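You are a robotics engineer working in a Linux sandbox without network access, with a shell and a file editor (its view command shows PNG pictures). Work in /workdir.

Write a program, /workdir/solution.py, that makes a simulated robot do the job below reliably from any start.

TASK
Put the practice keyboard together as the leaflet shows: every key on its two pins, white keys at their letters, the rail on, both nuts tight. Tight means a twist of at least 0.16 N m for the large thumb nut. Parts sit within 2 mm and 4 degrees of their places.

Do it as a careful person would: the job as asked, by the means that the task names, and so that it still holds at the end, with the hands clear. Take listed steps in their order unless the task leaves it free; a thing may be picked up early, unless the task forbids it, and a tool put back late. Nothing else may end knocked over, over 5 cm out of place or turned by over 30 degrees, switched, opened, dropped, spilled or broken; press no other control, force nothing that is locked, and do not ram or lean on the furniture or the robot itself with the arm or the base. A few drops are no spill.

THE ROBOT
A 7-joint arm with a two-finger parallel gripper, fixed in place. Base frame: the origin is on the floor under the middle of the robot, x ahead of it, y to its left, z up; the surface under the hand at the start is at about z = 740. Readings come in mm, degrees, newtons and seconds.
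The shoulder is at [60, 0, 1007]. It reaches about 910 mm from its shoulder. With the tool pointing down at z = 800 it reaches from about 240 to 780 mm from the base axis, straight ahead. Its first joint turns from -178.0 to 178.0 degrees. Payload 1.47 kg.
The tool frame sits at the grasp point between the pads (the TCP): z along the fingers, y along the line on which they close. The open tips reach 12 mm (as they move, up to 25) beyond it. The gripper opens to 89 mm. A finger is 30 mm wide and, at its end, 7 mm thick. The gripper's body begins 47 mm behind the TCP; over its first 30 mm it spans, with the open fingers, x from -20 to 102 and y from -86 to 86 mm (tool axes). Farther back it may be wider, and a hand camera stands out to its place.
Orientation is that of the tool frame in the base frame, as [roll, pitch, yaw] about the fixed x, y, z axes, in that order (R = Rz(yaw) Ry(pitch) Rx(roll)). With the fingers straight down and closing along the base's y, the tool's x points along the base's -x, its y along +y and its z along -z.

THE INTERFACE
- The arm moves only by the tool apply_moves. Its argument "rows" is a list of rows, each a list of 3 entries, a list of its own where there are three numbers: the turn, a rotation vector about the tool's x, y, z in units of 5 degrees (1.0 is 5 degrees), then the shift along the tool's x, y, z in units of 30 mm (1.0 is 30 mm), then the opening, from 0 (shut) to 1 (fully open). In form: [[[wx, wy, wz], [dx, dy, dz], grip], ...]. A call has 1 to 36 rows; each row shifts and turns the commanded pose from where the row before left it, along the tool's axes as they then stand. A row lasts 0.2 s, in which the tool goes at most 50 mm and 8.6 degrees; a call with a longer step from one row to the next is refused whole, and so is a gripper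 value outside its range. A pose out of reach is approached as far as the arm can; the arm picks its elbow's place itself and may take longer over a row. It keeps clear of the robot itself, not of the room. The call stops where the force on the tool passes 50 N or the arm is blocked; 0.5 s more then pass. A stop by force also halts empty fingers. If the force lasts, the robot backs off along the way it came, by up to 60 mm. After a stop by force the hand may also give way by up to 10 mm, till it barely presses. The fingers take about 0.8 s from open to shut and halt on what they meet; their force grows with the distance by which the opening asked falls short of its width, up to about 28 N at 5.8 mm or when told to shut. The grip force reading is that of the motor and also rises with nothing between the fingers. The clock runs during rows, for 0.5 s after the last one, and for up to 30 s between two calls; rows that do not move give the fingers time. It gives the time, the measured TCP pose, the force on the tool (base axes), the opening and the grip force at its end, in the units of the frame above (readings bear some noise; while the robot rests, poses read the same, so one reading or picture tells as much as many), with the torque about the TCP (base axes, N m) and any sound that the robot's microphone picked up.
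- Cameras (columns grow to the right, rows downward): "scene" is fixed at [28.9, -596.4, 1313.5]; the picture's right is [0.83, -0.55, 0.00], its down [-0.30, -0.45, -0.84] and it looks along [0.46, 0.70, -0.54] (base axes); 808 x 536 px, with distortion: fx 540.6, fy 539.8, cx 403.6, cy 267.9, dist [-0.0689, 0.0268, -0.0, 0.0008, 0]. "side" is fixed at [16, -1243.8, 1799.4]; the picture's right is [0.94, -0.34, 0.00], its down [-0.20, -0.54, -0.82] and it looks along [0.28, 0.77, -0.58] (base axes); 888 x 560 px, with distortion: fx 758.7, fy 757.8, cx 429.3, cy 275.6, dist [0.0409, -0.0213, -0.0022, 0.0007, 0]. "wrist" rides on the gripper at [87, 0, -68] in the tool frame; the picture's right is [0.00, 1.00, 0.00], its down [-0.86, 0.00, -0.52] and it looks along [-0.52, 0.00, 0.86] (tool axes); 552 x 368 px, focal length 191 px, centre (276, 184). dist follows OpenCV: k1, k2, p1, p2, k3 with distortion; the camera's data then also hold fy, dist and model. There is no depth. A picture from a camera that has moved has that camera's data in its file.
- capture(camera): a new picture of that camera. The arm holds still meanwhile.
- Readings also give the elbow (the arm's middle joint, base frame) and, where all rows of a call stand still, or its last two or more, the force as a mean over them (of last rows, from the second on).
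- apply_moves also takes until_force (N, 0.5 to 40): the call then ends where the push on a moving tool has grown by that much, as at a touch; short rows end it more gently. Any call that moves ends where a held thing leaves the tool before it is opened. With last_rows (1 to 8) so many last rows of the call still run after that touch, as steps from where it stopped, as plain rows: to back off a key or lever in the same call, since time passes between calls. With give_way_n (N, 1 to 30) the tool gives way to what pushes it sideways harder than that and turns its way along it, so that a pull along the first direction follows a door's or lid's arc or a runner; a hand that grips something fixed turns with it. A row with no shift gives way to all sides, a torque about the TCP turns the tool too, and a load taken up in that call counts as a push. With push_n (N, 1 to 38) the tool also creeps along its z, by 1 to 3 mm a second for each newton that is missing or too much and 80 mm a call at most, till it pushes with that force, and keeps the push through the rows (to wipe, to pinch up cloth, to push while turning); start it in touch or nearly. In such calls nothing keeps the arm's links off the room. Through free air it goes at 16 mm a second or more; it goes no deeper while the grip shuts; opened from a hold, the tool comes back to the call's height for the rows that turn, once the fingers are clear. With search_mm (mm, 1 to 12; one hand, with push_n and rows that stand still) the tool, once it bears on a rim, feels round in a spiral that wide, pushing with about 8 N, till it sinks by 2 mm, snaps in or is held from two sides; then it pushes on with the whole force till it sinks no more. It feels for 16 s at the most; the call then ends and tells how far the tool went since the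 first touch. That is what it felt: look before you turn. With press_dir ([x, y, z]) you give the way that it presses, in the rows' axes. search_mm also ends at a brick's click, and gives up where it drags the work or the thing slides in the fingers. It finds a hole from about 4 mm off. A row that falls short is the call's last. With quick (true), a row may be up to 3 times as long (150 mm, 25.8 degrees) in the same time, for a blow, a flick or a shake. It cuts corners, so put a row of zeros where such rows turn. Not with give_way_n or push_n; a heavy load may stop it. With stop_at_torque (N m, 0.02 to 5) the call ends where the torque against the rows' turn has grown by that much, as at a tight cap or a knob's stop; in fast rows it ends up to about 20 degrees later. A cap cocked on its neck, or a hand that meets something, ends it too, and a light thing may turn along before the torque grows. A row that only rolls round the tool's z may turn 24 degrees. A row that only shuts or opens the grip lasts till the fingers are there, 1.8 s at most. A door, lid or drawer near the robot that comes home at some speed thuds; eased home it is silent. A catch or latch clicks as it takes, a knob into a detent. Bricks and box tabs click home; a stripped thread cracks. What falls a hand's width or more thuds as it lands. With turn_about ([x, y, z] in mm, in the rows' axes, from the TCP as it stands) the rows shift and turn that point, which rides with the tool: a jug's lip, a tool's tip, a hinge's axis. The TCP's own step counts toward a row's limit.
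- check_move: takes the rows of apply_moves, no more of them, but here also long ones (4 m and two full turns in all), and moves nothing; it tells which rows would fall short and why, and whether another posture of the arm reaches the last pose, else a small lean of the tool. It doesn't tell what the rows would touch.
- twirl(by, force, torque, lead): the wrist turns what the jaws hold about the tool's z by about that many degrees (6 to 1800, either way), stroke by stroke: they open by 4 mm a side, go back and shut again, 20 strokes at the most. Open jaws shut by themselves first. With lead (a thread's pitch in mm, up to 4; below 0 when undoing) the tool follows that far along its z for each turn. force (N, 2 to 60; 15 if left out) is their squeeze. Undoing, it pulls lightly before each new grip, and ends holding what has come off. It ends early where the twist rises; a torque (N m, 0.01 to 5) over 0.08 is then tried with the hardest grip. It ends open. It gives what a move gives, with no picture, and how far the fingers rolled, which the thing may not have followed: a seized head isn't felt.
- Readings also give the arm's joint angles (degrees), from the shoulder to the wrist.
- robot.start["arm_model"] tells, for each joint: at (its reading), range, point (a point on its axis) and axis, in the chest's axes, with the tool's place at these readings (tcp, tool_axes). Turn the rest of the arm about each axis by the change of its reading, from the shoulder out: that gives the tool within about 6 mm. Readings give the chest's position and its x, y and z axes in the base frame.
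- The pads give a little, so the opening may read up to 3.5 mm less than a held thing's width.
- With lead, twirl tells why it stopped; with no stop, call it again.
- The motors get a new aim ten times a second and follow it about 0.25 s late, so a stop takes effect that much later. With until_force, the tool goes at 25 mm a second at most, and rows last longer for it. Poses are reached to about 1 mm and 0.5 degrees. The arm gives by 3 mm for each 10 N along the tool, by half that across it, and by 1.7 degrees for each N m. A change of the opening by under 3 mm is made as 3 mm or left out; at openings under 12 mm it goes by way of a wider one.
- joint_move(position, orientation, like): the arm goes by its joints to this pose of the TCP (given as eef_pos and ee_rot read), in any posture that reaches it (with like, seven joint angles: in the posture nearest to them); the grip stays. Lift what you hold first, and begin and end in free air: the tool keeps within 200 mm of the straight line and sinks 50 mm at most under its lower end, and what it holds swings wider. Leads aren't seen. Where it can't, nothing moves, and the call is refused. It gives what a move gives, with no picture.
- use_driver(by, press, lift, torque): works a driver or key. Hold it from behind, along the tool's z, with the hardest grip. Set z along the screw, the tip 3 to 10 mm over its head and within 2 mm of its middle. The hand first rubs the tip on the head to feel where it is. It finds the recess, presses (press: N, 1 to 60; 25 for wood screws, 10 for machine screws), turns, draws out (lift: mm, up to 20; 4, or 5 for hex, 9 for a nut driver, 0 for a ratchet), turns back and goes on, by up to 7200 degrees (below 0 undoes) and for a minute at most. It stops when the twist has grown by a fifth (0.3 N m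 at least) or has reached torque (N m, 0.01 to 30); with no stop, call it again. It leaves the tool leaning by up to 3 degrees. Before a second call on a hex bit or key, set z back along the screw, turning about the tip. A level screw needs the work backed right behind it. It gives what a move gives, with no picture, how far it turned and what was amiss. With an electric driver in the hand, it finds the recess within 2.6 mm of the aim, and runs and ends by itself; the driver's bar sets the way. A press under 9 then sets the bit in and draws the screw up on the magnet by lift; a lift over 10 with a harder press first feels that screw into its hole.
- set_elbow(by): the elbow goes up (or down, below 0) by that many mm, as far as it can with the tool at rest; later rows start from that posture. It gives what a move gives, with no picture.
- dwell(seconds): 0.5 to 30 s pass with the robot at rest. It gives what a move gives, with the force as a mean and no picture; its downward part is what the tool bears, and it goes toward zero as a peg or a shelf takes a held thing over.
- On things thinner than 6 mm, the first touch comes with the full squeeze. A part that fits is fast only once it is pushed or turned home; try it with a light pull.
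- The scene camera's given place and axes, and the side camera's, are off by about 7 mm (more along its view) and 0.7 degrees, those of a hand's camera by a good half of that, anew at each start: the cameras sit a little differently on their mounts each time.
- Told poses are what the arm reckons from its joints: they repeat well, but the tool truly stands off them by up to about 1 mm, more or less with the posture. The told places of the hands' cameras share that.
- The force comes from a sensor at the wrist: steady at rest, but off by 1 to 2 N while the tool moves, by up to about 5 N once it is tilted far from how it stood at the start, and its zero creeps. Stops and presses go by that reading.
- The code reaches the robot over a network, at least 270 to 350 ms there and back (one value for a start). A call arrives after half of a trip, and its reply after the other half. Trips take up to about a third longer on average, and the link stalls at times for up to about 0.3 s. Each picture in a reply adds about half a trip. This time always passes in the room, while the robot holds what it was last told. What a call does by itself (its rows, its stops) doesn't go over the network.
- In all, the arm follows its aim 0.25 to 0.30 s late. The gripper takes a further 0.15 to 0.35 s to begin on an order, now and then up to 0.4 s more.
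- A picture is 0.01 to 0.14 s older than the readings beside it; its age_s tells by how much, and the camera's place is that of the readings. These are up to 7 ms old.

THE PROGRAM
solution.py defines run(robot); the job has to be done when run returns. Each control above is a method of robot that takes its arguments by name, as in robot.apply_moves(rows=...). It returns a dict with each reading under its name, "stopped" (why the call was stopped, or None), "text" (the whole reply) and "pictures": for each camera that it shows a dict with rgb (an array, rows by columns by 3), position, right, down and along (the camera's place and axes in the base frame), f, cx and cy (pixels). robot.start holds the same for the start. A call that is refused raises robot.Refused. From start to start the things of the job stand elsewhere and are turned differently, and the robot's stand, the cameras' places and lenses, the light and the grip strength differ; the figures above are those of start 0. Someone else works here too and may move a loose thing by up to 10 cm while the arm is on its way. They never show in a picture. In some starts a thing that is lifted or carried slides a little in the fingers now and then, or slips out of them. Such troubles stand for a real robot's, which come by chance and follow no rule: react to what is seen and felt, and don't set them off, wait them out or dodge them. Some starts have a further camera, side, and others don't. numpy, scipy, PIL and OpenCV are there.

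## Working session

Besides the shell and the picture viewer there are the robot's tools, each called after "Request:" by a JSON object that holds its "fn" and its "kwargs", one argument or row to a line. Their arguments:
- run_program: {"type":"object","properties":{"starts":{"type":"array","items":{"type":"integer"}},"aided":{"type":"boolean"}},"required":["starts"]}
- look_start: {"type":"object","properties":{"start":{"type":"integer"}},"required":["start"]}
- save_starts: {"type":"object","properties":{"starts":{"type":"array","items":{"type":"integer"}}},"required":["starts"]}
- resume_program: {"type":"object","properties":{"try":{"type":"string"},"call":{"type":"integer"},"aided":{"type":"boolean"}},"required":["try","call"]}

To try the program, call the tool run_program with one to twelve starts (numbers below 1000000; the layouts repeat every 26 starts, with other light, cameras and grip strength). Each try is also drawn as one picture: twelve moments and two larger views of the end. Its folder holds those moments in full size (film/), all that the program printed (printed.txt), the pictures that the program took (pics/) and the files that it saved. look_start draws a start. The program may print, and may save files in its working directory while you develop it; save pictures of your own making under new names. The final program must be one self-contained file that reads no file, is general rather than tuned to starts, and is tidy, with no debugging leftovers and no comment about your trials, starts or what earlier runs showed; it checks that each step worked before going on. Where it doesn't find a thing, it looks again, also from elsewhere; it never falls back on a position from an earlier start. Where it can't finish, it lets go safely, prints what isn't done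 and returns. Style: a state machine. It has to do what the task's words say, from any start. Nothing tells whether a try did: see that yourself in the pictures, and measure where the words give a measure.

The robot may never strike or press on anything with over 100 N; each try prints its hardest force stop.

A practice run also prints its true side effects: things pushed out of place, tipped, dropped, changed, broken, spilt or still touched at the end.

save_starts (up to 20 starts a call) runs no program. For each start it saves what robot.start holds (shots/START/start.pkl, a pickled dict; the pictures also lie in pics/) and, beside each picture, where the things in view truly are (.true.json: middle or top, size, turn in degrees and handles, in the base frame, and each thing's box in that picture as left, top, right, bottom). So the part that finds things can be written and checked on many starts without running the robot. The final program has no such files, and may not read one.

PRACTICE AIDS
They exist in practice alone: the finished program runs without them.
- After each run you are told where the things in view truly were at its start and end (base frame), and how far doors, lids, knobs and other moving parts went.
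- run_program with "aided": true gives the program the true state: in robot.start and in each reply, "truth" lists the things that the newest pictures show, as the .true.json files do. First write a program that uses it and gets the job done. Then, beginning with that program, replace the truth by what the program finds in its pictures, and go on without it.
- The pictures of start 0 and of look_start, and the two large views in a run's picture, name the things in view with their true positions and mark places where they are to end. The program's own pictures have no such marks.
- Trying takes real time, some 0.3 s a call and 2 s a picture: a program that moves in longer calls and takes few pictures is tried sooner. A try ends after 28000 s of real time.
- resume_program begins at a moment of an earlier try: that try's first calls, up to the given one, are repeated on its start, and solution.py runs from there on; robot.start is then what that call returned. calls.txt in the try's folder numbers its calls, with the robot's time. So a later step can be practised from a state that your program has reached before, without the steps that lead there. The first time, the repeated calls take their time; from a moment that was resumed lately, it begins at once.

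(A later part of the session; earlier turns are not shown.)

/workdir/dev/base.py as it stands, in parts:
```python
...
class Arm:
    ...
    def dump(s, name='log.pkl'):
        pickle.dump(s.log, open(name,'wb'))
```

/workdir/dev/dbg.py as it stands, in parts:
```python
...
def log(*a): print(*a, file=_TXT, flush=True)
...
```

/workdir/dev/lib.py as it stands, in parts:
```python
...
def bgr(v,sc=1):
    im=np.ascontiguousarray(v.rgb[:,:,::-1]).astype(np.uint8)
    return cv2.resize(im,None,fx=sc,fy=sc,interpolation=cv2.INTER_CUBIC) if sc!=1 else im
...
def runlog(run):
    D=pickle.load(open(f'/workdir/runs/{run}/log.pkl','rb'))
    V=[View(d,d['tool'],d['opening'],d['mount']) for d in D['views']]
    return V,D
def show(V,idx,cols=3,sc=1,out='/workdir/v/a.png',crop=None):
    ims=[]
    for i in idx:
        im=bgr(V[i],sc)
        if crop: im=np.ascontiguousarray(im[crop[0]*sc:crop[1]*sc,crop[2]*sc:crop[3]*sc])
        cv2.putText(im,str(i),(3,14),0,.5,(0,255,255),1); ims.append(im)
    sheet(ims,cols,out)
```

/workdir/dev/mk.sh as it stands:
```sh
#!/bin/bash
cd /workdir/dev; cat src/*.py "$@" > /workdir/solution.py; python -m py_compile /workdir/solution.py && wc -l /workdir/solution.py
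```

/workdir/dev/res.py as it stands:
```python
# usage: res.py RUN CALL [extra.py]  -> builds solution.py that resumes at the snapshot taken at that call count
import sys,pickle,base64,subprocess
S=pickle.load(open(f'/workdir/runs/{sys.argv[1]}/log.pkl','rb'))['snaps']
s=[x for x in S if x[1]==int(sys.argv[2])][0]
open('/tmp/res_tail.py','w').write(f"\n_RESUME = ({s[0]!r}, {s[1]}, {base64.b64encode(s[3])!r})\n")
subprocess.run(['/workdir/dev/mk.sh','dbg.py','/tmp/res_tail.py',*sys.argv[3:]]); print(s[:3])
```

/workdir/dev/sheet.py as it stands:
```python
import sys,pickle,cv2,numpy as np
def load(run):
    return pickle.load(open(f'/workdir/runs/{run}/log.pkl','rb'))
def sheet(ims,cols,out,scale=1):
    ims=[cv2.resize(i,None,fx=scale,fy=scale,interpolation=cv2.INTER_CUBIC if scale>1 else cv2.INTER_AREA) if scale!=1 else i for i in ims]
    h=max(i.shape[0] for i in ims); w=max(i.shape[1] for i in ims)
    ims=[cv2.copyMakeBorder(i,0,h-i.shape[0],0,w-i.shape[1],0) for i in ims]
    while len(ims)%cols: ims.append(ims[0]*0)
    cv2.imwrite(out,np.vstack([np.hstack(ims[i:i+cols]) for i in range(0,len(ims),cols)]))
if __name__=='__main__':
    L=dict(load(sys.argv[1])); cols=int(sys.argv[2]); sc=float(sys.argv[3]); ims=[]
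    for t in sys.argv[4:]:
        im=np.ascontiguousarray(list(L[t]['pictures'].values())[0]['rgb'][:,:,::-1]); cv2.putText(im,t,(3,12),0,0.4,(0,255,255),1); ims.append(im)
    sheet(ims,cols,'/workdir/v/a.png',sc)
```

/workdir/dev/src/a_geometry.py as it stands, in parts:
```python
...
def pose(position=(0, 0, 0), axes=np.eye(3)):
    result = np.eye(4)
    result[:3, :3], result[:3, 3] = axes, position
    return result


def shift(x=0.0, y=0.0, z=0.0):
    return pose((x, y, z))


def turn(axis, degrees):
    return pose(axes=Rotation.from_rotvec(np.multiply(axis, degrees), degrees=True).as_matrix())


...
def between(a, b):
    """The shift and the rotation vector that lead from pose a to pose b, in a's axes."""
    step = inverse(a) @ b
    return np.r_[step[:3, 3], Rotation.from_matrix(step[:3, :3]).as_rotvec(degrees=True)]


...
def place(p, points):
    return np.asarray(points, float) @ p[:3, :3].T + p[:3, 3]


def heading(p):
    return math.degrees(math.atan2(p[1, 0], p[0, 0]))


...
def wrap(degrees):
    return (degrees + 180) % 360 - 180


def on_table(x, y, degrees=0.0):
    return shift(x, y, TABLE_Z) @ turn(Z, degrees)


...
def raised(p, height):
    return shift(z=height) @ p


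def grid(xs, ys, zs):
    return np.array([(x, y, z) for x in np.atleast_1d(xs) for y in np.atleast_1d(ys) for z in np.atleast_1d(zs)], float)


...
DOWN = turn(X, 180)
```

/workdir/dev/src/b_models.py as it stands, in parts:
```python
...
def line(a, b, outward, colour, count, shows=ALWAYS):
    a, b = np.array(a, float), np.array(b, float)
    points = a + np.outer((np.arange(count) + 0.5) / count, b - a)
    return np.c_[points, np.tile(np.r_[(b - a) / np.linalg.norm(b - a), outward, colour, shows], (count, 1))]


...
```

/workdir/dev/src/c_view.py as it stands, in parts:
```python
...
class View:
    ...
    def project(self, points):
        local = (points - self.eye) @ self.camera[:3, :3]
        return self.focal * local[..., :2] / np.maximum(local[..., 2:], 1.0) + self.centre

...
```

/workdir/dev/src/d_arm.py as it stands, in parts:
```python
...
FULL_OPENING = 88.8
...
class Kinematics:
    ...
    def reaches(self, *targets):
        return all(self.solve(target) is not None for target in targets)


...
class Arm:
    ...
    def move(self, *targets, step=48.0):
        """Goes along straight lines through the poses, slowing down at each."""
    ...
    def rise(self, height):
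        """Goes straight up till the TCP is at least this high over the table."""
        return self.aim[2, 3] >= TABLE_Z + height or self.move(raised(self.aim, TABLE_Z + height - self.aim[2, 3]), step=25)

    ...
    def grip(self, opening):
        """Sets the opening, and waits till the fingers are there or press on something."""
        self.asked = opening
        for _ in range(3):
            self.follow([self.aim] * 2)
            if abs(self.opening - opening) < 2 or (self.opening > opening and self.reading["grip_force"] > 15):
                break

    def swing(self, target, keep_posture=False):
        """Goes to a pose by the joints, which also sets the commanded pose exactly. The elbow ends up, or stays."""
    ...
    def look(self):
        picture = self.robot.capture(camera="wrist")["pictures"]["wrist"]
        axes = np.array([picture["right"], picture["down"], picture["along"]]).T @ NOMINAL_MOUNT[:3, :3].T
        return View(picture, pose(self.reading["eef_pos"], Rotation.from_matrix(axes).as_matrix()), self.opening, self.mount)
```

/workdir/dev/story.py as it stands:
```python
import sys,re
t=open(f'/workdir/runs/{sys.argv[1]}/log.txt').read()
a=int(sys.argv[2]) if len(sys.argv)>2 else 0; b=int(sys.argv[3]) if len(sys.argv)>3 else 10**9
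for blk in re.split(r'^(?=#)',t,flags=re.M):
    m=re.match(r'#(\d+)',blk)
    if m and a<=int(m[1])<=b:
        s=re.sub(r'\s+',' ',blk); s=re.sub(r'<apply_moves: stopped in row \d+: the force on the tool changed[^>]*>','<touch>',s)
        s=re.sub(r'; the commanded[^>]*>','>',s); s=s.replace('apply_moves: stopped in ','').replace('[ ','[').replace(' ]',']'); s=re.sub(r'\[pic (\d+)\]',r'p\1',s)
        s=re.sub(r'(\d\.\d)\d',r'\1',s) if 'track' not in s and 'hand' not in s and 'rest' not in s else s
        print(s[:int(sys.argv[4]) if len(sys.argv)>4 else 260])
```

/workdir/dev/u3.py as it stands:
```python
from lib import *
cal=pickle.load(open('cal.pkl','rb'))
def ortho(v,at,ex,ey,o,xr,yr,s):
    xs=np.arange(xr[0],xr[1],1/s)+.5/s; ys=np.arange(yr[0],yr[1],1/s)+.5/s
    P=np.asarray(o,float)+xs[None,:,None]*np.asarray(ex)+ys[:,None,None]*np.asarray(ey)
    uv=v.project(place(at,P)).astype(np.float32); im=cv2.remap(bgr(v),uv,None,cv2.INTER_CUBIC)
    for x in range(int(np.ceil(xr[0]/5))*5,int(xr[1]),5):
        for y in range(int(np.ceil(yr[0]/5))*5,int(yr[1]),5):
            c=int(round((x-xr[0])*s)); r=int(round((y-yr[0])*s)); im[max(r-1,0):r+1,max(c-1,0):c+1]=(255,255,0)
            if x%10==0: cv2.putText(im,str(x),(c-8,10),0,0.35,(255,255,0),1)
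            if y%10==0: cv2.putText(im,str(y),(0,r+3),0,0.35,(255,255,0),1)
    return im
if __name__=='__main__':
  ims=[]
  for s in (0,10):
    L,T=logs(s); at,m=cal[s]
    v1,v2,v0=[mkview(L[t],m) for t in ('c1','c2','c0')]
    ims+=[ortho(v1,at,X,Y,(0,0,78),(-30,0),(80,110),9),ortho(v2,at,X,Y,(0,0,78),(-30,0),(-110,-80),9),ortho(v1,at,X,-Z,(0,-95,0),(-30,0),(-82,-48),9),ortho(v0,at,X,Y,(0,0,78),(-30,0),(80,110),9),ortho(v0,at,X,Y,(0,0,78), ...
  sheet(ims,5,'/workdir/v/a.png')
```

```bash
cd /workdir/dev; python story.py 017_start1 330 420 220
```

```text
#330 672s CHECK G p83 frame [0.16 0.09 0.37 0.13 0.08 0.02] 0.92 0.89 924 rest [0.1 -0.15 0.69 -0.13 0.32 -0.1] [0.09 -0.06 1.25] 1.0 1.0 151 
#333 676s CHOOSE A grasp True [-2. 0. -44.4 0. 0. 0.] [12.5 -208.4 -6.1] 
#333 676s APPROACH A p84 track [-0.03 0.03 -0.07] 0.99 0.95 152 
#337 682s PICK A down True [0.34 0.02 -0.1 0.1 -0. -0.12] 19.1 p85 track [0.17 0. -0.01] 0.94 0.79 145 grip 12.5 27.9 [0.6 0. 0.2] 
#342 689s CARRY A brought True 12.1 [0.8 -0.1 -0.5] [11.1 -48.5 68.8] 
#343 693s ALIGN A p86 hand [-0.16 -0.08 0.16 0.05 0.33 -0.06] 0.96 0.97 134 frame [-0.3 -0.32 0.49 0.13 0.19 0.05] 0.88 0.92 915 
#344 693s PUT_ON A over [0.2 0.1 27.8 -0.1 -0.0 -0.1] insert [0.1 -0.1 0.3 -0.0 -0.1 -0.0] [3. -0.8 -0.1] [-0.0, 0.0, 0.0] 12.1 
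#347 699s CHECK A p87 frame [0.35 0.3 0.58 0.1 0.12 -0.06] 0.91 0.91 1003 rest [0.15 -0.17 0.28 -0.18 0.3 -0.03] [0.03 -0.2 0.8] 0.99 1.0 148 
#350 702s CHOOSE B grasp True [-2. 0. -44.4 0. 0. 0.] [18.6 239.1 -3.6] 
#350 702s APPROACH B p88 track [-0.37 -0.06 -0.01] 1.0 1.0 154 
#354 709s PICK B down True [0.13 0.18 0.2 -0. 0.1 0.18] 19.1 p89 track [0.44 -0.1 -0.] 0.92 0.87 142 grip 12.5 27.9 [0.6 -0.2 0.4] 
#359 716s CARRY B brought True 12.1 [0.5 0. -0.3] [11.4 -75.6 68.7] 
#360 721s ALIGN B p90 hand [-0.01 -0.08 0.25 0.07 0.34 0.02] 0.98 1.0 133 frame [0.02 0.19 0.5 0.14 0.12 0.] 0.91 0.94 1082 
#361 721s PUT_ON B over [0.3 -0.0 27.5 0.1 0.1 -0.1] insert [-0.1 0.0 0.4 0.1 0.1 -0.0] [0.7 -0.5 -0.2] [-0.0, 0.0, 0.0] 12.1 
#364 728s CHECK B p91 frame [-0.27 -0.01 0.58 0.08 0.13 0.01] 0.91 0.94 1117 rest [-0.09 -0.01 0.38 -0.02 0.32 -0.04] [-0.03 0.1 0.94] 0.99 1.0 150 
#367 731s CHOOSE rail grasp False [-12.4 -5.2 -35.6 -11.7 29.8 3.1] [243.6 179.3 89.6] 
#367 731s APPROACH rail p92 track [-1.04 -0.96 -0.02] 1.0 1.0 79 
#371 739s PICK rail down True [-0.58 0.41 -0.07 -0.02 -0.1 0.01] 22.2 p93 track [-0.5 -0.3 0.07] 0.96 1.0 53 grip 15.6 27.6 [0.7 0. 3.] 
#376 746s SET_DOWN rail <row 5: the held thing left the tool> brought False 0.0 [0.4 0.1 0.3] [244.4 177.5 89.2] 
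#378 749s LOOK_AROUND rail p94 nut[277, -312, 42]3.3 nut[183, -208, 42]3.3 rail[256, 167, 81]2.6 
#382 756s CHOOSE rail grasp False [-12.4 -5.2 -35.6 -11.7 29.8 3.1] [255.6 166.6 81.1] 
#382 756s APPROACH rail p95 track [0.1 -0.67 -0.] 0.54 0.38 43 
#385 764s LOOK_AROUND rail p96 nut[277, -312, 42]3.3 nut[183, -208, 42]3.3 
#389 771s CHOOSE rail 
#389 771s SURVEY rail p97 p98 p99 p100 p101 leaflet [289. 52. 1.] nut[277, -312, 42]3.3 nut[183, -208, 42]3.3 rail[256, 167, 81]3.1 
#404 813s CHOOSE rail grasp False [-12.4 -5.2 -35.6 -11.7 29.8 3.1] [255.9 167. 81.1] 
#404 813s APPROACH rail p102 track [-1.17 -0.45 0.01] 0.57 0.46 45 
#407 824s LOOK_AROUND rail p103 nut[277, -312, 42]3.3 nut[183, -208, 42]3.3 
#411 831s CHOOSE rail 
#411 831s SURVEY rail p104 p105 p106 p107 p108 leaflet [289. 52. 1.] nut[277, -312, 42]3.3 nut[183, -208, 42]3.3 rail[256, 168, 81]2.9 black[145, -754, 177]2.8 black[329, -763, 177]2.4 
```

```bash
cd /workdir/dev; python story.py 017_start2 214 260 200; python - <<'EOF'
from lib import *
import pickle
s=pickle.load(open('/workdir/shots/0/start.pkl','rb')); m=s['arm_model']
for k in m: print(k,np.array(m[k]).round(1).tolist())
V,D=runlog('017_start2')
t=[t for t in D['views'][54]['truth'] if t['name']=='white g key'][0]; print(t)
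ims=[]
for i in (54,55,56,57):
    c=V[i].project(np.array(t['centre'],float)); x,y=c.round().astype(int); print(i,c)
    ims.append(bgr(V[i],1))
sheet(ims,2,'/workdir/v/a.png')
EOF
```

```text
#216 415s CARRY G <row 6: the held thing left the tool> <sound> ['heard: thud'] brought False 0.0 [-0.1 0.2 0.] [-55.5 171.9 90.3] 
#218 419s LOOK_AROUND G p54 nut[197, -156, -42]3.3 nut[178, -276, -42]3.3 A[-30, -194, 1]3.3 B[-48, 248, 5]3.3 rail[151, 290, 102]3.1 
#222 424s CHOOSE G 
#222 424s SURVEY G p55 p56 p57 p58 p59 leaflet [241. 14. 1.] nut[197, -156, -42]3.3 nut[178, -276, -42]3.3 A[-30, -194, 1]3.3 B[-48, 248, 5]3.3 rail[152, 291, 102]3.1 
#237 466s CHOOSE G 
#237 466s SURVEY G p60 p61 p62 p63 p64 leaflet [241. 14. 1.] nut[197, -156, -42]3.3 nut[178, -276, -42]3.3 A[-30, -194, 1]3.3 B[-48, 248, 5]3.3 rail[151, 291, 102]3.1 nut[54, 158, -42]2.6 nut[277, -97
#252 516s CHOOSE G 
#252 516s SURVEY G p65 p66 p67 p68 p69 leaflet [241. 14. 1.] nut[197, -156, -42]3.3 nut[178, -276, -42]3.3 A[-30, -194, 1]3.3 B[-48, 248, 5]3.3 rail[151, 291, 102]3.1 nut[54, 158, -42]2.6 nut[277, -97
at [54.3, -14.4, -19.7, 116.3, -4.5, 77.0, -143.6]
range [[-175.0, 175.0], [-116.0, 118.0], [-175.0, 175.0], [-3.0, 181.0], [-175.0, 175.0], [-95.0, 178.0], [-175.0, 175.0]]
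point [[60.0, 0.0, 0.0], [60.0, 0.0, 0.0], [17.6, -59.0, 283.8], [59.9, -30.5, 296.1], [346.8, 171.9, 296.0], [346.8, 171.9, 296.0], [408.2, 217.6, 199.3]]
axis [[0.0, 0.0, 1.0], [-0.8, 0.6, 0.0], [-0.1, -0.2, 1.0], [-0.6, 0.8, 0.1], [0.8, 0.6, -0.2], [-0.6, 0.8, 0.0], [-0.0, 0.0, -1.0]]Traceback (most recent call last):
  File "<stdin>", line 4, in <module>
numpy._core._exceptions._UFuncOutputCastingError: Cannot cast ufunc 'multiply' output from dtype('float64') to dtype('bool') with casting rule 'same_kind'
```

View /workdir/v/a.png

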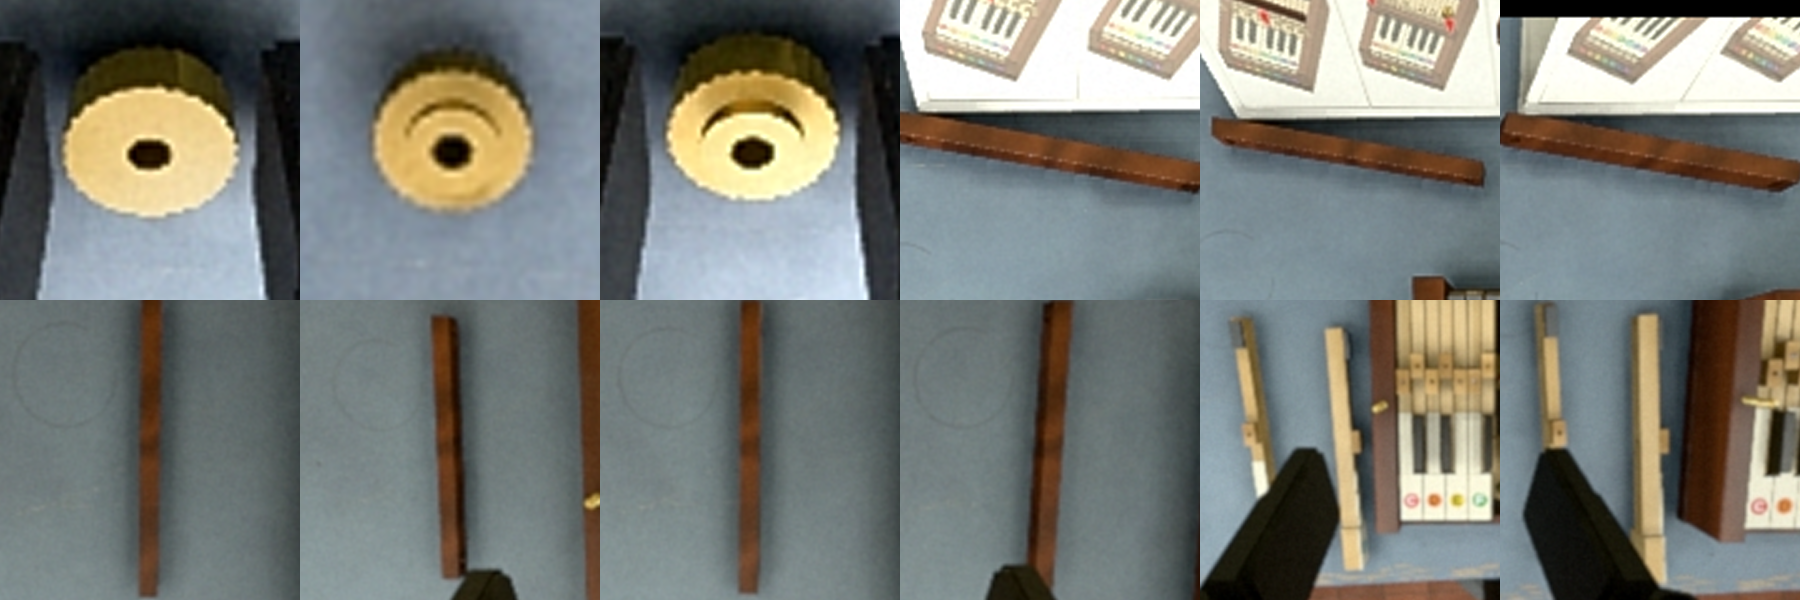

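```bash
cd /workdir/dev; cat > z1.py <<'EOF'

def experiment(job):
    arm, bench = job.arm, job.bench
    import pickle
    at = on_table(210, 510, -134 + 90)
    if abs(wrap(heading(at) - heading(bench.frame))) > 90: at = at @ turn(Z, 180)
    log('key', between(bench.frame, at))
    for x, y, h, spin, pitch in ((0, 0, 110, 0, 0), (0, 0, 100, 90, 0), (0, 0, 100, -90, 0), (-60, 0, 75, 0, 0), (40, 0, 75, 0, 0), (0, 60, 80, 0, 0)):
        t = at @ shift(x, y, h) @ turn(Z, spin) @ DOWN @ turn(Y, pitch)
        arm.rise(135); arm.asked = FULL_OPENING
        arm.move(raised(t, 135 - h), t); arm.look()
    arm.rise(200)
    shots = []
    cam = np.array(arm.robot.capture(camera='scene')['pictures']['scene']['position'])
    log('scene at', cam)
    for opening in (31, 12):
        p = np.array([420.0, cam[1] * 0.35, 1080])
        d = cam - p; az = math.degrees(math.atan2(d[1], d[0]))
        for spin in (90, -90, 0):
            t = pose(p) @ turn(Z, az + spin) @ DOWN
            arm.asked = opening
            if arm.kinematics.reaches(t):
                arm.swing(t); arm.grip(opening)
                pic = arm.robot.capture(camera='scene')['pictures']['scene']
                shots.append((pic, arm.tool, arm.reading['joint angles']))
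        break
    pickle.dump(shots, open('shots.pkl', 'wb'))
EOF
python res.py 017_start2 218 z1.py
```

```text
1388 /workdir/solution.py
('LOOK_AROUND', 218, 418.8)
```

Request:
{"fn": "resume_program", "kwargs": {
  "try": "017_start2",
  "call": 218,
  "aided": true
}}

```text
start 2: the program ran to its end; ended at 478 s after 28 calls; force stops 0; side effects: none; picture: runs/018_start2/film.png
truly, at the start (base frame, mm): key frame middle [359.0, 449.0, 779.0], turned -48.0 degrees; white c key middle [532.0, 263.0, 753.0], turned -50.0 degrees; black key middle [193.0, 585.0, 755.0], turned -45.0 degrees; white d key middle [6.0, 748.0, 753.0], turned -53.0 degrees; black key middle [650.0, 112.0, 755.0], turned -35.0 degrees; white e key middle [90.0, 626.0, 753.0], turned -45.0 degrees; white f key middle [617.0, 191.0, 753.0], turned -42.0 degrees; black key middle [449.0, 329.0, 755.0], turned -45.0 degrees; white g key middle [196.0, 533.0, 753.0], turned -47.0 degrees; black key middle [588.0, 222.0, 755.0], turned -46.0 degrees; white a key middle [460.0, 279.0, 753.0], turned -47.0 degrees; black key middle [30.0, 658.0, 755.0], turned -43.0 degrees; white b key middle [147.0, 597.0, 753.0], turned -42.0 degrees; key stop rail middle [277.0, 765.0, 747.0], turned -36.0 degrees; large thumb nut middle [611.0, 465.0, 746.0], turned -39.0 degrees; large thumb nut middle [677.0, 364.0, 746.0], turned -56.0 degrees
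truly, at the end (base frame, mm): key frame middle [359.0, 449.0, 779.0], turned -48.0 degrees; white c key middle [313.0, 502.0, 781.0], turned -48.0 degrees; black key middle [358.0, 492.0, 783.0], turned -48.0 degrees; white d key middle [330.0, 485.0, 781.0], turned -48.0 degrees; black key middle [422.0, 422.0, 783.0], turned -48.0 degrees; white e key middle [345.0, 468.0, 781.0], turned -48.0 degrees; white f key middle [361.0, 450.0, 781.0], turned -48.0 degrees; black key middle [339.0, 513.0, 783.0], turned -48.0 degrees; white g key middle [210.0, 510.0, 749.0], turned -134.0 degrees; black key middle [385.0, 461.0, 783.0], turned -48.0 degrees; white a key middle [460.0, 279.0, 753.0], turned -47.0 degrees; black key middle [403.0, 441.0, 783.0], turned -47.0 degrees; white b key middle [147.0, 597.0, 753.0], turned -42.0 degrees; key stop rail middle [277.0, 765.0, 747.0], turned -36.0 degrees; large thumb nut middle [611.0, 465.0, 746.0], turned -39.0 degrees; large thumb nut middle [677.0, 364.0, 746.0], turned -56.0 degrees
```

```bash
cd /workdir/dev; cat ../runs/018_start2/log.txt | head; python - <<'EOF'
from lib import *
V,D=runlog('018_start2'); show(V,range(6),3)
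S=pickle.load(open('/workdir/runs/018_start2/shots.pkl','rb'))
ims=[]
for pic,tool,q in S:
    A=np.array([pic['right'],pic['down'],pic['along']]).T; K=np.array([[pic['f'],0,pic['cx']],[0,pic.get('fy',pic['f']),pic['cy']],[0,0,1]])
    def pr(P): return cv2.projectPoints(((place(tool,P)-pic['position'])@A).astype(np.float64),np.zeros(3),np.zeros(3),K,np.array(pic.get('dist',[0]*5),float))[0][:,0]
    sc=3; im=cv2.resize(pic['rgb'][:,:,::-1].copy(),None,fx=sc,fy=sc,interpolation=cv2.INTER_CUBIC)
    for x in (-50,-20,0,50,100):
        p=(pr(grid(x,0,[25.4,-300]))*sc).astype(int); cv2.line(im,tuple(map(int,p[0])),tuple(map(int,p[1])),(0,255,255),1)
    for z in (25.4,0,-47,-77,-100,-150,-200,-250):
        p=(pr(grid([-70,120],0,z))*sc).astype(int); cv2.line(im,tuple(map(int,p[0])),tuple(map(int,p[1])),(0,255,0),1); cv2.putText(im,str(z),tuple(map(int,p[0])),0,.4,(0,0,255),1)
    c=(pr(grid(10,0,-110))[0]*sc).astype(int); print(c/sc,q)
    x0=int(np.clip(c[0]-300,0,im.shape[1]-600)); y0=int(np.clip(c[1]-400,0,im.shape[0]-800)); ims.append(im[y0:y0+800,x0:x0+600])
sheet(ims,3,'/workdir/v/b.png')
EOF
```

```text
key [-70.66 146.4    0.     0.     0.   -86.07]
   [pic 0]
   [pic 1]
   [pic 2]
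   [pic 3]
   [pic 4]
   [pic 5]
scene at [ 794.9 -335.4 1286.8]
[103.33 116.  ] [-18.9, -19.2, 0.7, 117.8, 0.2, 81.6, -78.1]
[ 72.   120.67] [-19.5, -19.3, 1.1, 117.9, 0.5, 81.5, 101.7]
[ 88. 122.] [-18.1, -19.4, 0.0, 117.9, 0.0, 81.4, 12.2]
```

View /workdir/v/a.png

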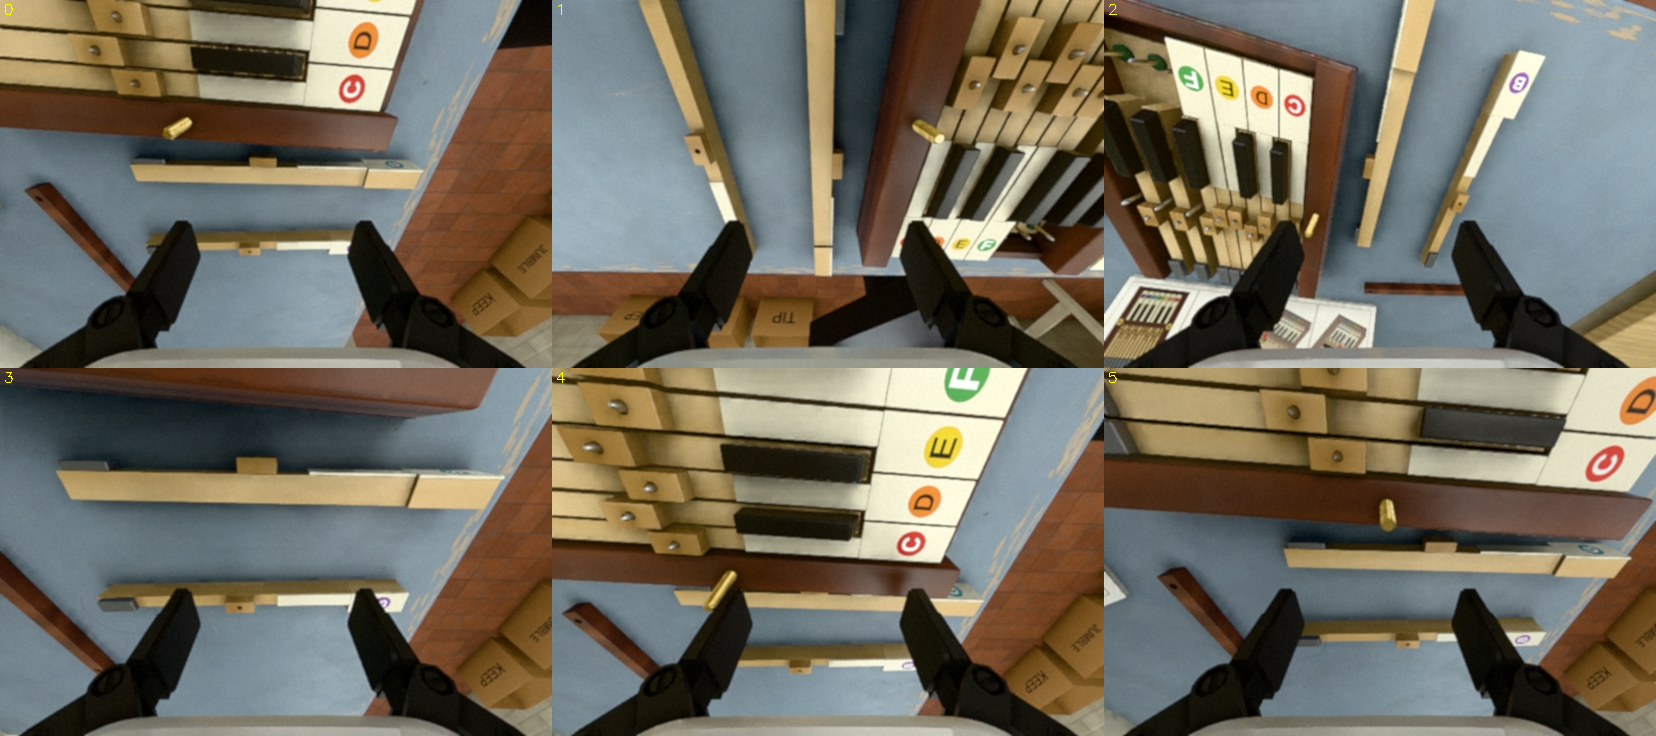

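View /workdir/v/b.png

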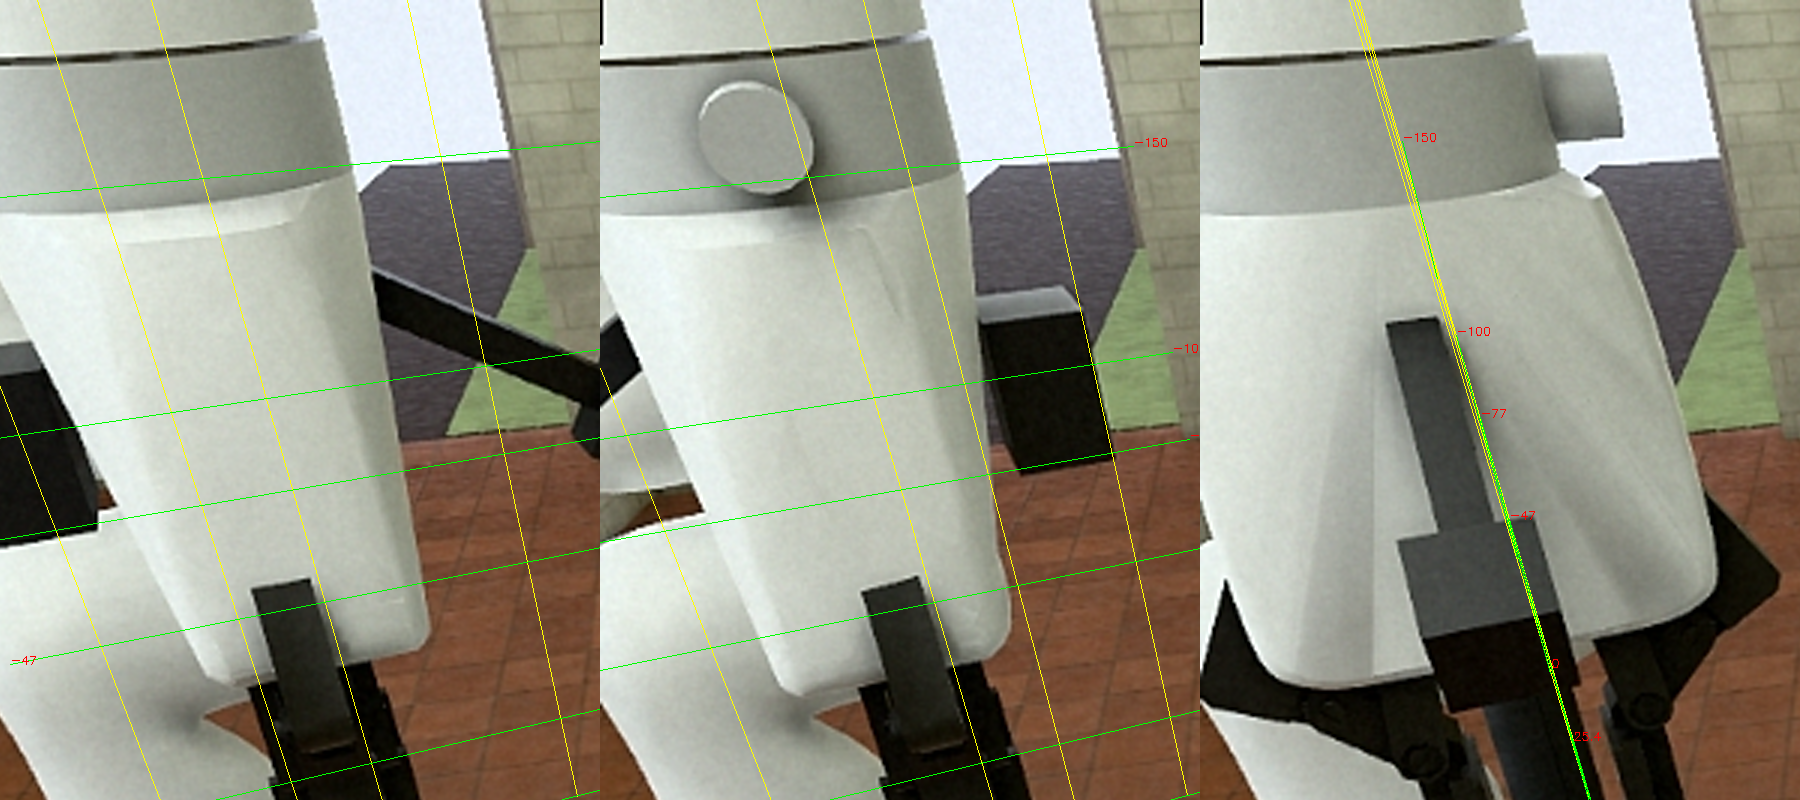

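```bash
cd /workdir/dev; python - <<'EOF'
from lib import *
S=pickle.load(open('/workdir/runs/018_start2/shots.pkl','rb'))
ims=[]
for pic,tool,q in S[:2]:
    A=np.array([pic['right'],pic['down'],pic['along']]).T; K=np.array([[pic['f'],0,pic['cx']],[0,pic.get('fy',pic['f']),pic['cy']],[0,0,1]])
    dist=np.array(pic.get('dist',[0]*5),float)
    # resample onto the tool's x-z plane
    xs=np.arange(-130,140,1/3); zs=np.arange(-260,45,1/3)
    P=np.array(np.meshgrid(xs,[0],zs,indexing='ij')).reshape(3,-1).T
    uv=cv2.projectPoints(((place(tool,P)-pic['position'])@A),np.zeros(3),np.zeros(3),K,dist)[0][:,0].reshape(len(xs),len(zs),2).transpose(1,0,2).astype(np.float32)
    im=cv2.remap(pic['rgb'][:,:,::-1].copy(),uv,None,cv2.INTER_CUBIC)
    for x in range(-100,140,25): u=int((x+130)*3); cv2.line(im,(u,0),(u,im.shape[0]),(0,255,255),1); cv2.putText(im,str(x),(u,12),0,.45,(0,0,255),1)
    for z in range(-250,45,25): u=int((z+260)*3); cv2.line(im,(0,u),(im.shape[1],u),(0,255,0),1); cv2.putText(im,str(z),(0,u),0,.45,(0,0,255),1)
    ims.append(im)
sheet(ims,2,'/workdir/v/b.png')
EOF
```

```text
(no output)
```

View /workdir/v/b.png

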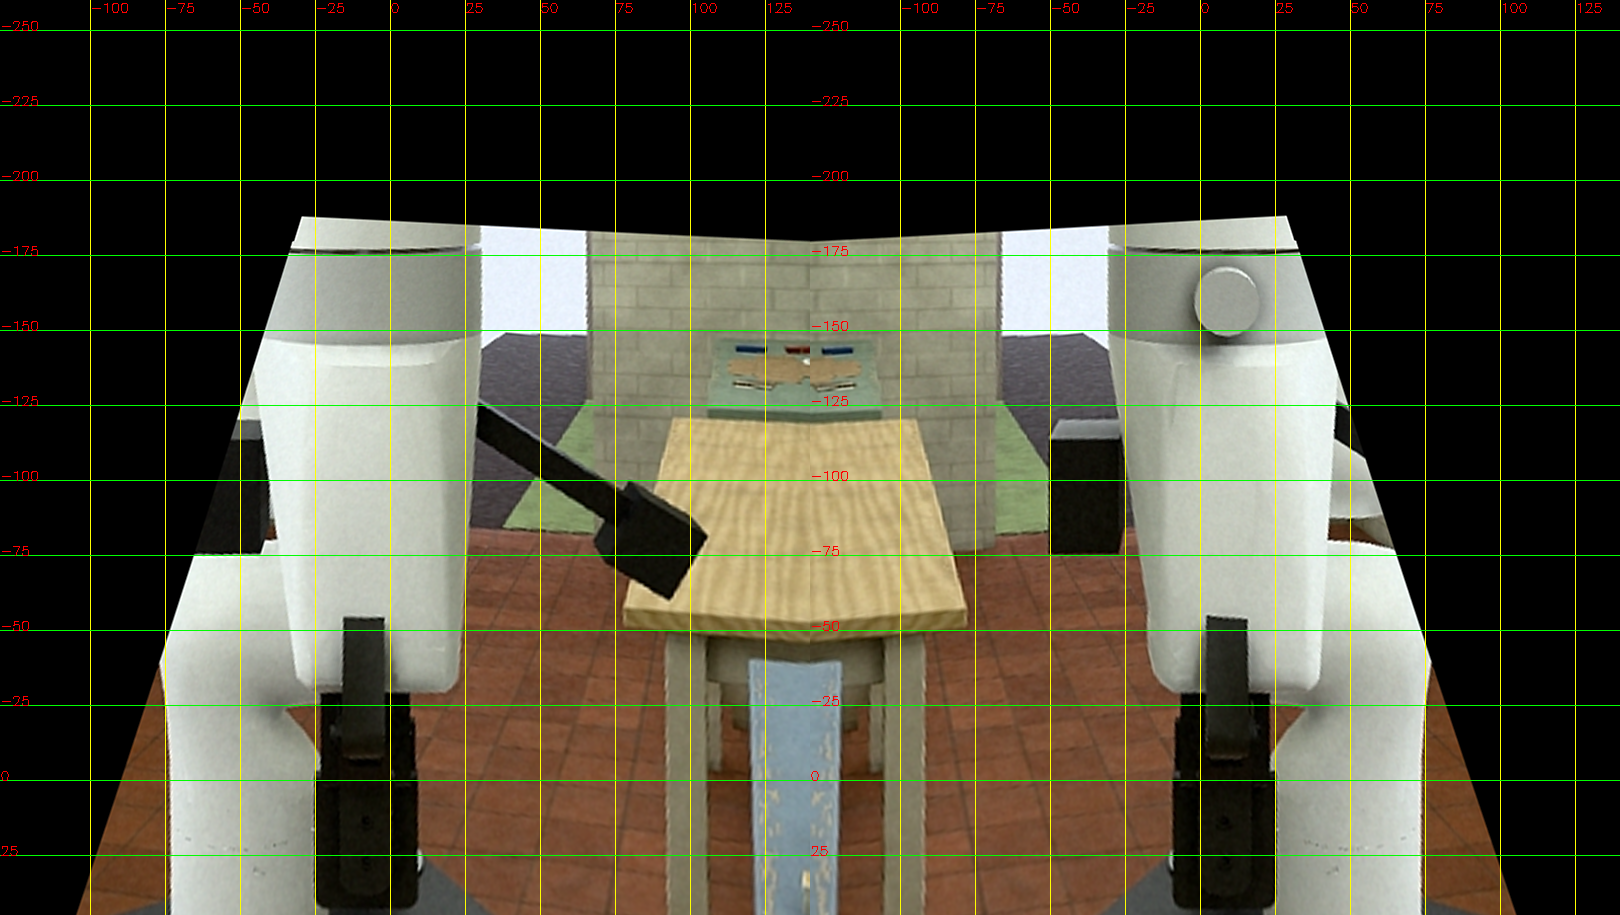

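```bash
cd /workdir/dev; python story.py 017_start5 300 420 230; echo; python story.py 017_start3 0 20 700;  python story.py 017_start3 135 175 330; python story.py 017_start1 0 20 700; grep -B8 -A6 "passed its limit" ../runs/017_start1/log.txt | cut -c1-250
```

```text
#302 731s CHECK nut p72 frame [-0.21 0.02 1.1 0.02 0.1 0.04] 0.89 0.85 1074 rest [0.11 -0.14 0.59 0.07 0.19 -0.] [0.17 -0.01 0.59] 1.0 1.0 38 
#305 734s CHOOSE nut 
#305 734s SURVEY nut p73 p74 p75 p76 p77 leaflet [201. 40. -8.] nut[224, -223, -50]3.3 nut[-25, 165, -50]2.7 
#320 772s CHOOSE nut grasp True [-0. 0. -28.4 0. 0. -90.] [-24.9 164.7 -49.7] 
#320 772s APPROACH nut p78 track [0. 0. 0.] 0.0 0.0 0 
#323 781s LOOK_AROUND nut p79 nut[224, -223, -50]3.3 
#327 787s CHOOSE nut grasp False [-5.2 12.4 -36.6 32.8 -14.3 90.5] [223.6 -222.9 -49.7] 
#327 787s APPROACH nut p80 track [0.01 1.04 -0.] 1.0 1.0 37 
#330 799s PICK nut down True [-0.11 0.13 0.39 0. 0.1 -0.02] 31.6 p81 track [-0.03 0.24 0.] 1.0 1.0 37 grip 0.0 22.0 [-0.2 -0.3 2.4] 
#336 808s LOOK_AROUND nut p82 nut[225, -222, -50]3.3 nut[-35, 174, -50]2.7 
#340 819s CHOOSE nut grasp True [-0. 0. -28.4 0. 0. -60.] [-34.8 174.2 -49.7] 
#340 819s APPROACH nut p83 track [0. 0. 0.] 0.0 0.0 0 
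#343 828s LOOK_AROUND nut p84 nut[214, -126, -50]2.3 
#347 833s CHOOSE nut 
#347 833s SURVEY nut p85 p86 p87 p88 p89 leaflet [201. 40. -8.] nut[229, -224, -50]3.3 nut[-21, 151, -50]3.0 nut[-20, 187, -50]2.7 nut[441, 195, -50]2.4 
#362 884s CHOOSE nut grasp True [-0. 0. -28.4 0. 0. -60.] [-19.5 187.3 -49.7] 
#362 884s APPROACH nut p90 track [0. 0. 0.] 0.0 0.0 0 
#365 895s LOOK_AROUND nut p91 nut[441, 195, -50]2.4 nut[210, -142, -50]2.3 
#369 900s CHOOSE nut 
#369 900s SURVEY nut p92 p93 p94 p95 p96 leaflet [201. 40. -8.] nut[229, -224, -50]3.3 nut[-31, 179, -50]2.5 nut[441, 195, -50]2.4 rail[-108, -645, -5]2.3 
#384 937s CHOOSE nut grasp True [-0. 0. -28.4 0. 0. -60.] [-31.2 179.1 -49.7] 
#384 937s APPROACH nut p97 track [0. 0. 0.] 0.0 0.0 0 
#387 946s LOOK_AROUND nut p98 nut[441, 195, -50]2.4 rail[-108, -645, -5]2.3 
#391 952s CHOOSE nut 
#391 952s SURVEY nut 
#391 952s RETREAT nut 

#0 0s FIND_FRAME black p0 p1 
#4 6s CALIBRATE black p2 p3 p4 p5 cal 0.8 0.8 [0.5 -2.1 -5.9 0.0 -0.0 0.4] [320.5 344.5 740.] 48.3302268372013 
#12 27s SURVEY black p6 p7 p8 p9 p10 leaflet [275. -74. 4.] black[83, -455, -19]3.3 black[112, 377, -16]3.3 black[50, -310, -4]3.3 B[1, 252, -7]3.3 D[147, 454, -4]3.3 F[-19, -364, -2]3.3 nut[159, -198, -48]3.3 nut[207, -321, -48]3.3 G[-4, 154, -6]3.3 C[2, -246, -7]3.3 A[-3, -197, -2]3.3 black[-9, 205, -8]3.3 black[-19, -148, -6]3.1 
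#138 274s SET_DOWN D brought False 12.0 [0.4 -1.5 7.3] [20.6 321.1 19.7] <touch> set [0.1 0.9 19.7 0.1 -0.2 0.1] [0.2 0.7 1.] 
#141 282s CHOOSE D grasp True [-2. 0. -44.4 0. 0. 0.] [20. 320. 0.] 
#141 282s APPROACH D p37 track [0.48 2.97 -1.38] 0.6 0.24 93 
#145 287s LOOK_AROUND D p38 B[2, 252, -7]3.3 F[-19, -364, -2]3.3 nut[160, -198, -48]3.3 nut[208, -321, -48]3.3 G[-4, 153, -7]3.3 A[-2, -197, -2]3.3 black[47, 302, -6]3.1 
#149 293s CHOOSE D 
#149 293s SURVEY D p39 p40 p41 p42 p43 leaflet [275. -75. 4.] B[2, 252, -7]3.3 F[-19, -364, -2]3.3 nut[160, -198, -48]3.3 nut[208, -321, -48]3.3 G[-4, 153, -7]3.3 A[-2, -197, -2]3.3 
#164 340s CHOOSE D 
#164 340s SURVEY D p44 p45 p46 p47 p48 leaflet [275. -75. 4.] B[2, 252, -7]3.3 F[-19, -364, -2]3.3 nut[160, -198, -48]3.3 nut[208, -321, -48]3.3 G[-4, 153, -7]3.3 A[-2, -197, -2]3.3 rail[306, 273, -24]3.3 black[-18, -745, -3]2.8 
#0 0s FIND_FRAME black p0 p1 
#4 6s CALIBRATE black p2 p3 p4 p5 cal 0.8 0.8 [0.7 -0.7 -3.7 0.4 0.0 -0.3] [310.4 -286.7 740.] -42.6970111197109 
#12 26s SURVEY black p6 p7 p8 p9 p10 leaflet [286. 56. 1.] black[-11, -150, -7]3.3 black[165, -431, -7]3.3 F[90, -366, -3]3.3 G[61, 154, -1]3.3 rail[240, 182, 90]3.3 nut[277, -309, 43]3.3 nut[182, -206, 43]3.3 B[15, 240, -3]3.3 A[12, -208, -6]3.3 C[-9, -252, 0]3.3 D[135, 461, -27]3.3 E[5, 313, 3]3.3 black[64, 371, -4]3.2 black[7, 196, -2]3.1 
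   [pic 23]
  track [-0.25 -0.4  -0.19] 1.0 1.0 96
#83 182s PICK black
  down True [-0.37  0.16 -0.4  -0.1  -0.1  -0.2 ] 19.1
   [pic 24]
  track [-0.1  -0.41  0.05] 0.97 1.0 93
  grip 12.5 27.9 [-0.1  0.2  0.4]
#88 190s SET_DOWN black
    <apply_moves: stopped in row 20: the force on the tool passed its limit at 50 N (the readings are from after the stop); the >
  brought False 12.1 [-0.2  1.9  3.1] [  20.01 -291.37   18.2 ]
    <apply_moves: stopped in row 3: the force on the tool changed by as much as was asked; the commanded pose now lies on the ro>
  set [-0.05 -1.1  18.2   0.    0.   -0.09] [0.4 0.8 0.8]
#91 197s CHOOSE black
  grasp True [  3.    0.  -42.4   0.    0.    0. ] [  20. -290.    0.]
#91 197s APPROACH black
```

```bash
cd /workdir/dev; cat u6.py | head -40; python - <<'EOF'
from lib import *
ims=[]
for run,idx in (('017_start3',(7,8)),('017_start1',(9,10)),('017_start5',(82,84))):
    V,D=runlog(run)
    for i in idx: ims.append(bgr(V[i],1)); cv2.putText(ims[-1],f'{run} {i}',(3,14),0,.5,(0,255,255),1)
sheet(ims,3,'/workdir/v/a.png')
EOF
```

```text
from u3 import *
import time
KP=pickle.load(open('kp.pkl','rb')); nn=0; tot=0
for s in STARTS:
    L,T=logs(s); at,m=cal[s]
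    tr=list(KP[s])+[(RAIL if 'rail' in t['name'] else NUT,on_table(*t['centre'][:2],t['yaw'])) for t in T if 'rail' in t['name'] or 'nut' in t['name']]
    seen=set(); t0=time.time(); out=[]
    for tag in L:
        if tag in('c0','c1','c2') or (tag[0]=='a' and s in (7,19)): continue
        v=mkview(L[tag],m)
        for P in find_parts(v,at):
            n,p=P.name,P.at
            k=[i for i,(l,q) in enumerate(tr) if np.linalg.norm(q[:3,3]-p[:3,3])<8 and (l in(RAIL,NUT) or abs(wrap(heading(p)-heading(q)))<5) and (l==n or (n is None and len(l)==1))]
            if k and n: seen.add(k[0])
            nn+=n is None; tot+=1
            if not k: out.append(f"{tag}:{n}{between(at,p)[[0,1,5]].round()}{P.trust:.2f}")
    print(s,'missing',[tr[i][0] for i in range(15) if i not in seen],round(time.time()-t0,1),*out)
print(nn,tot)
```

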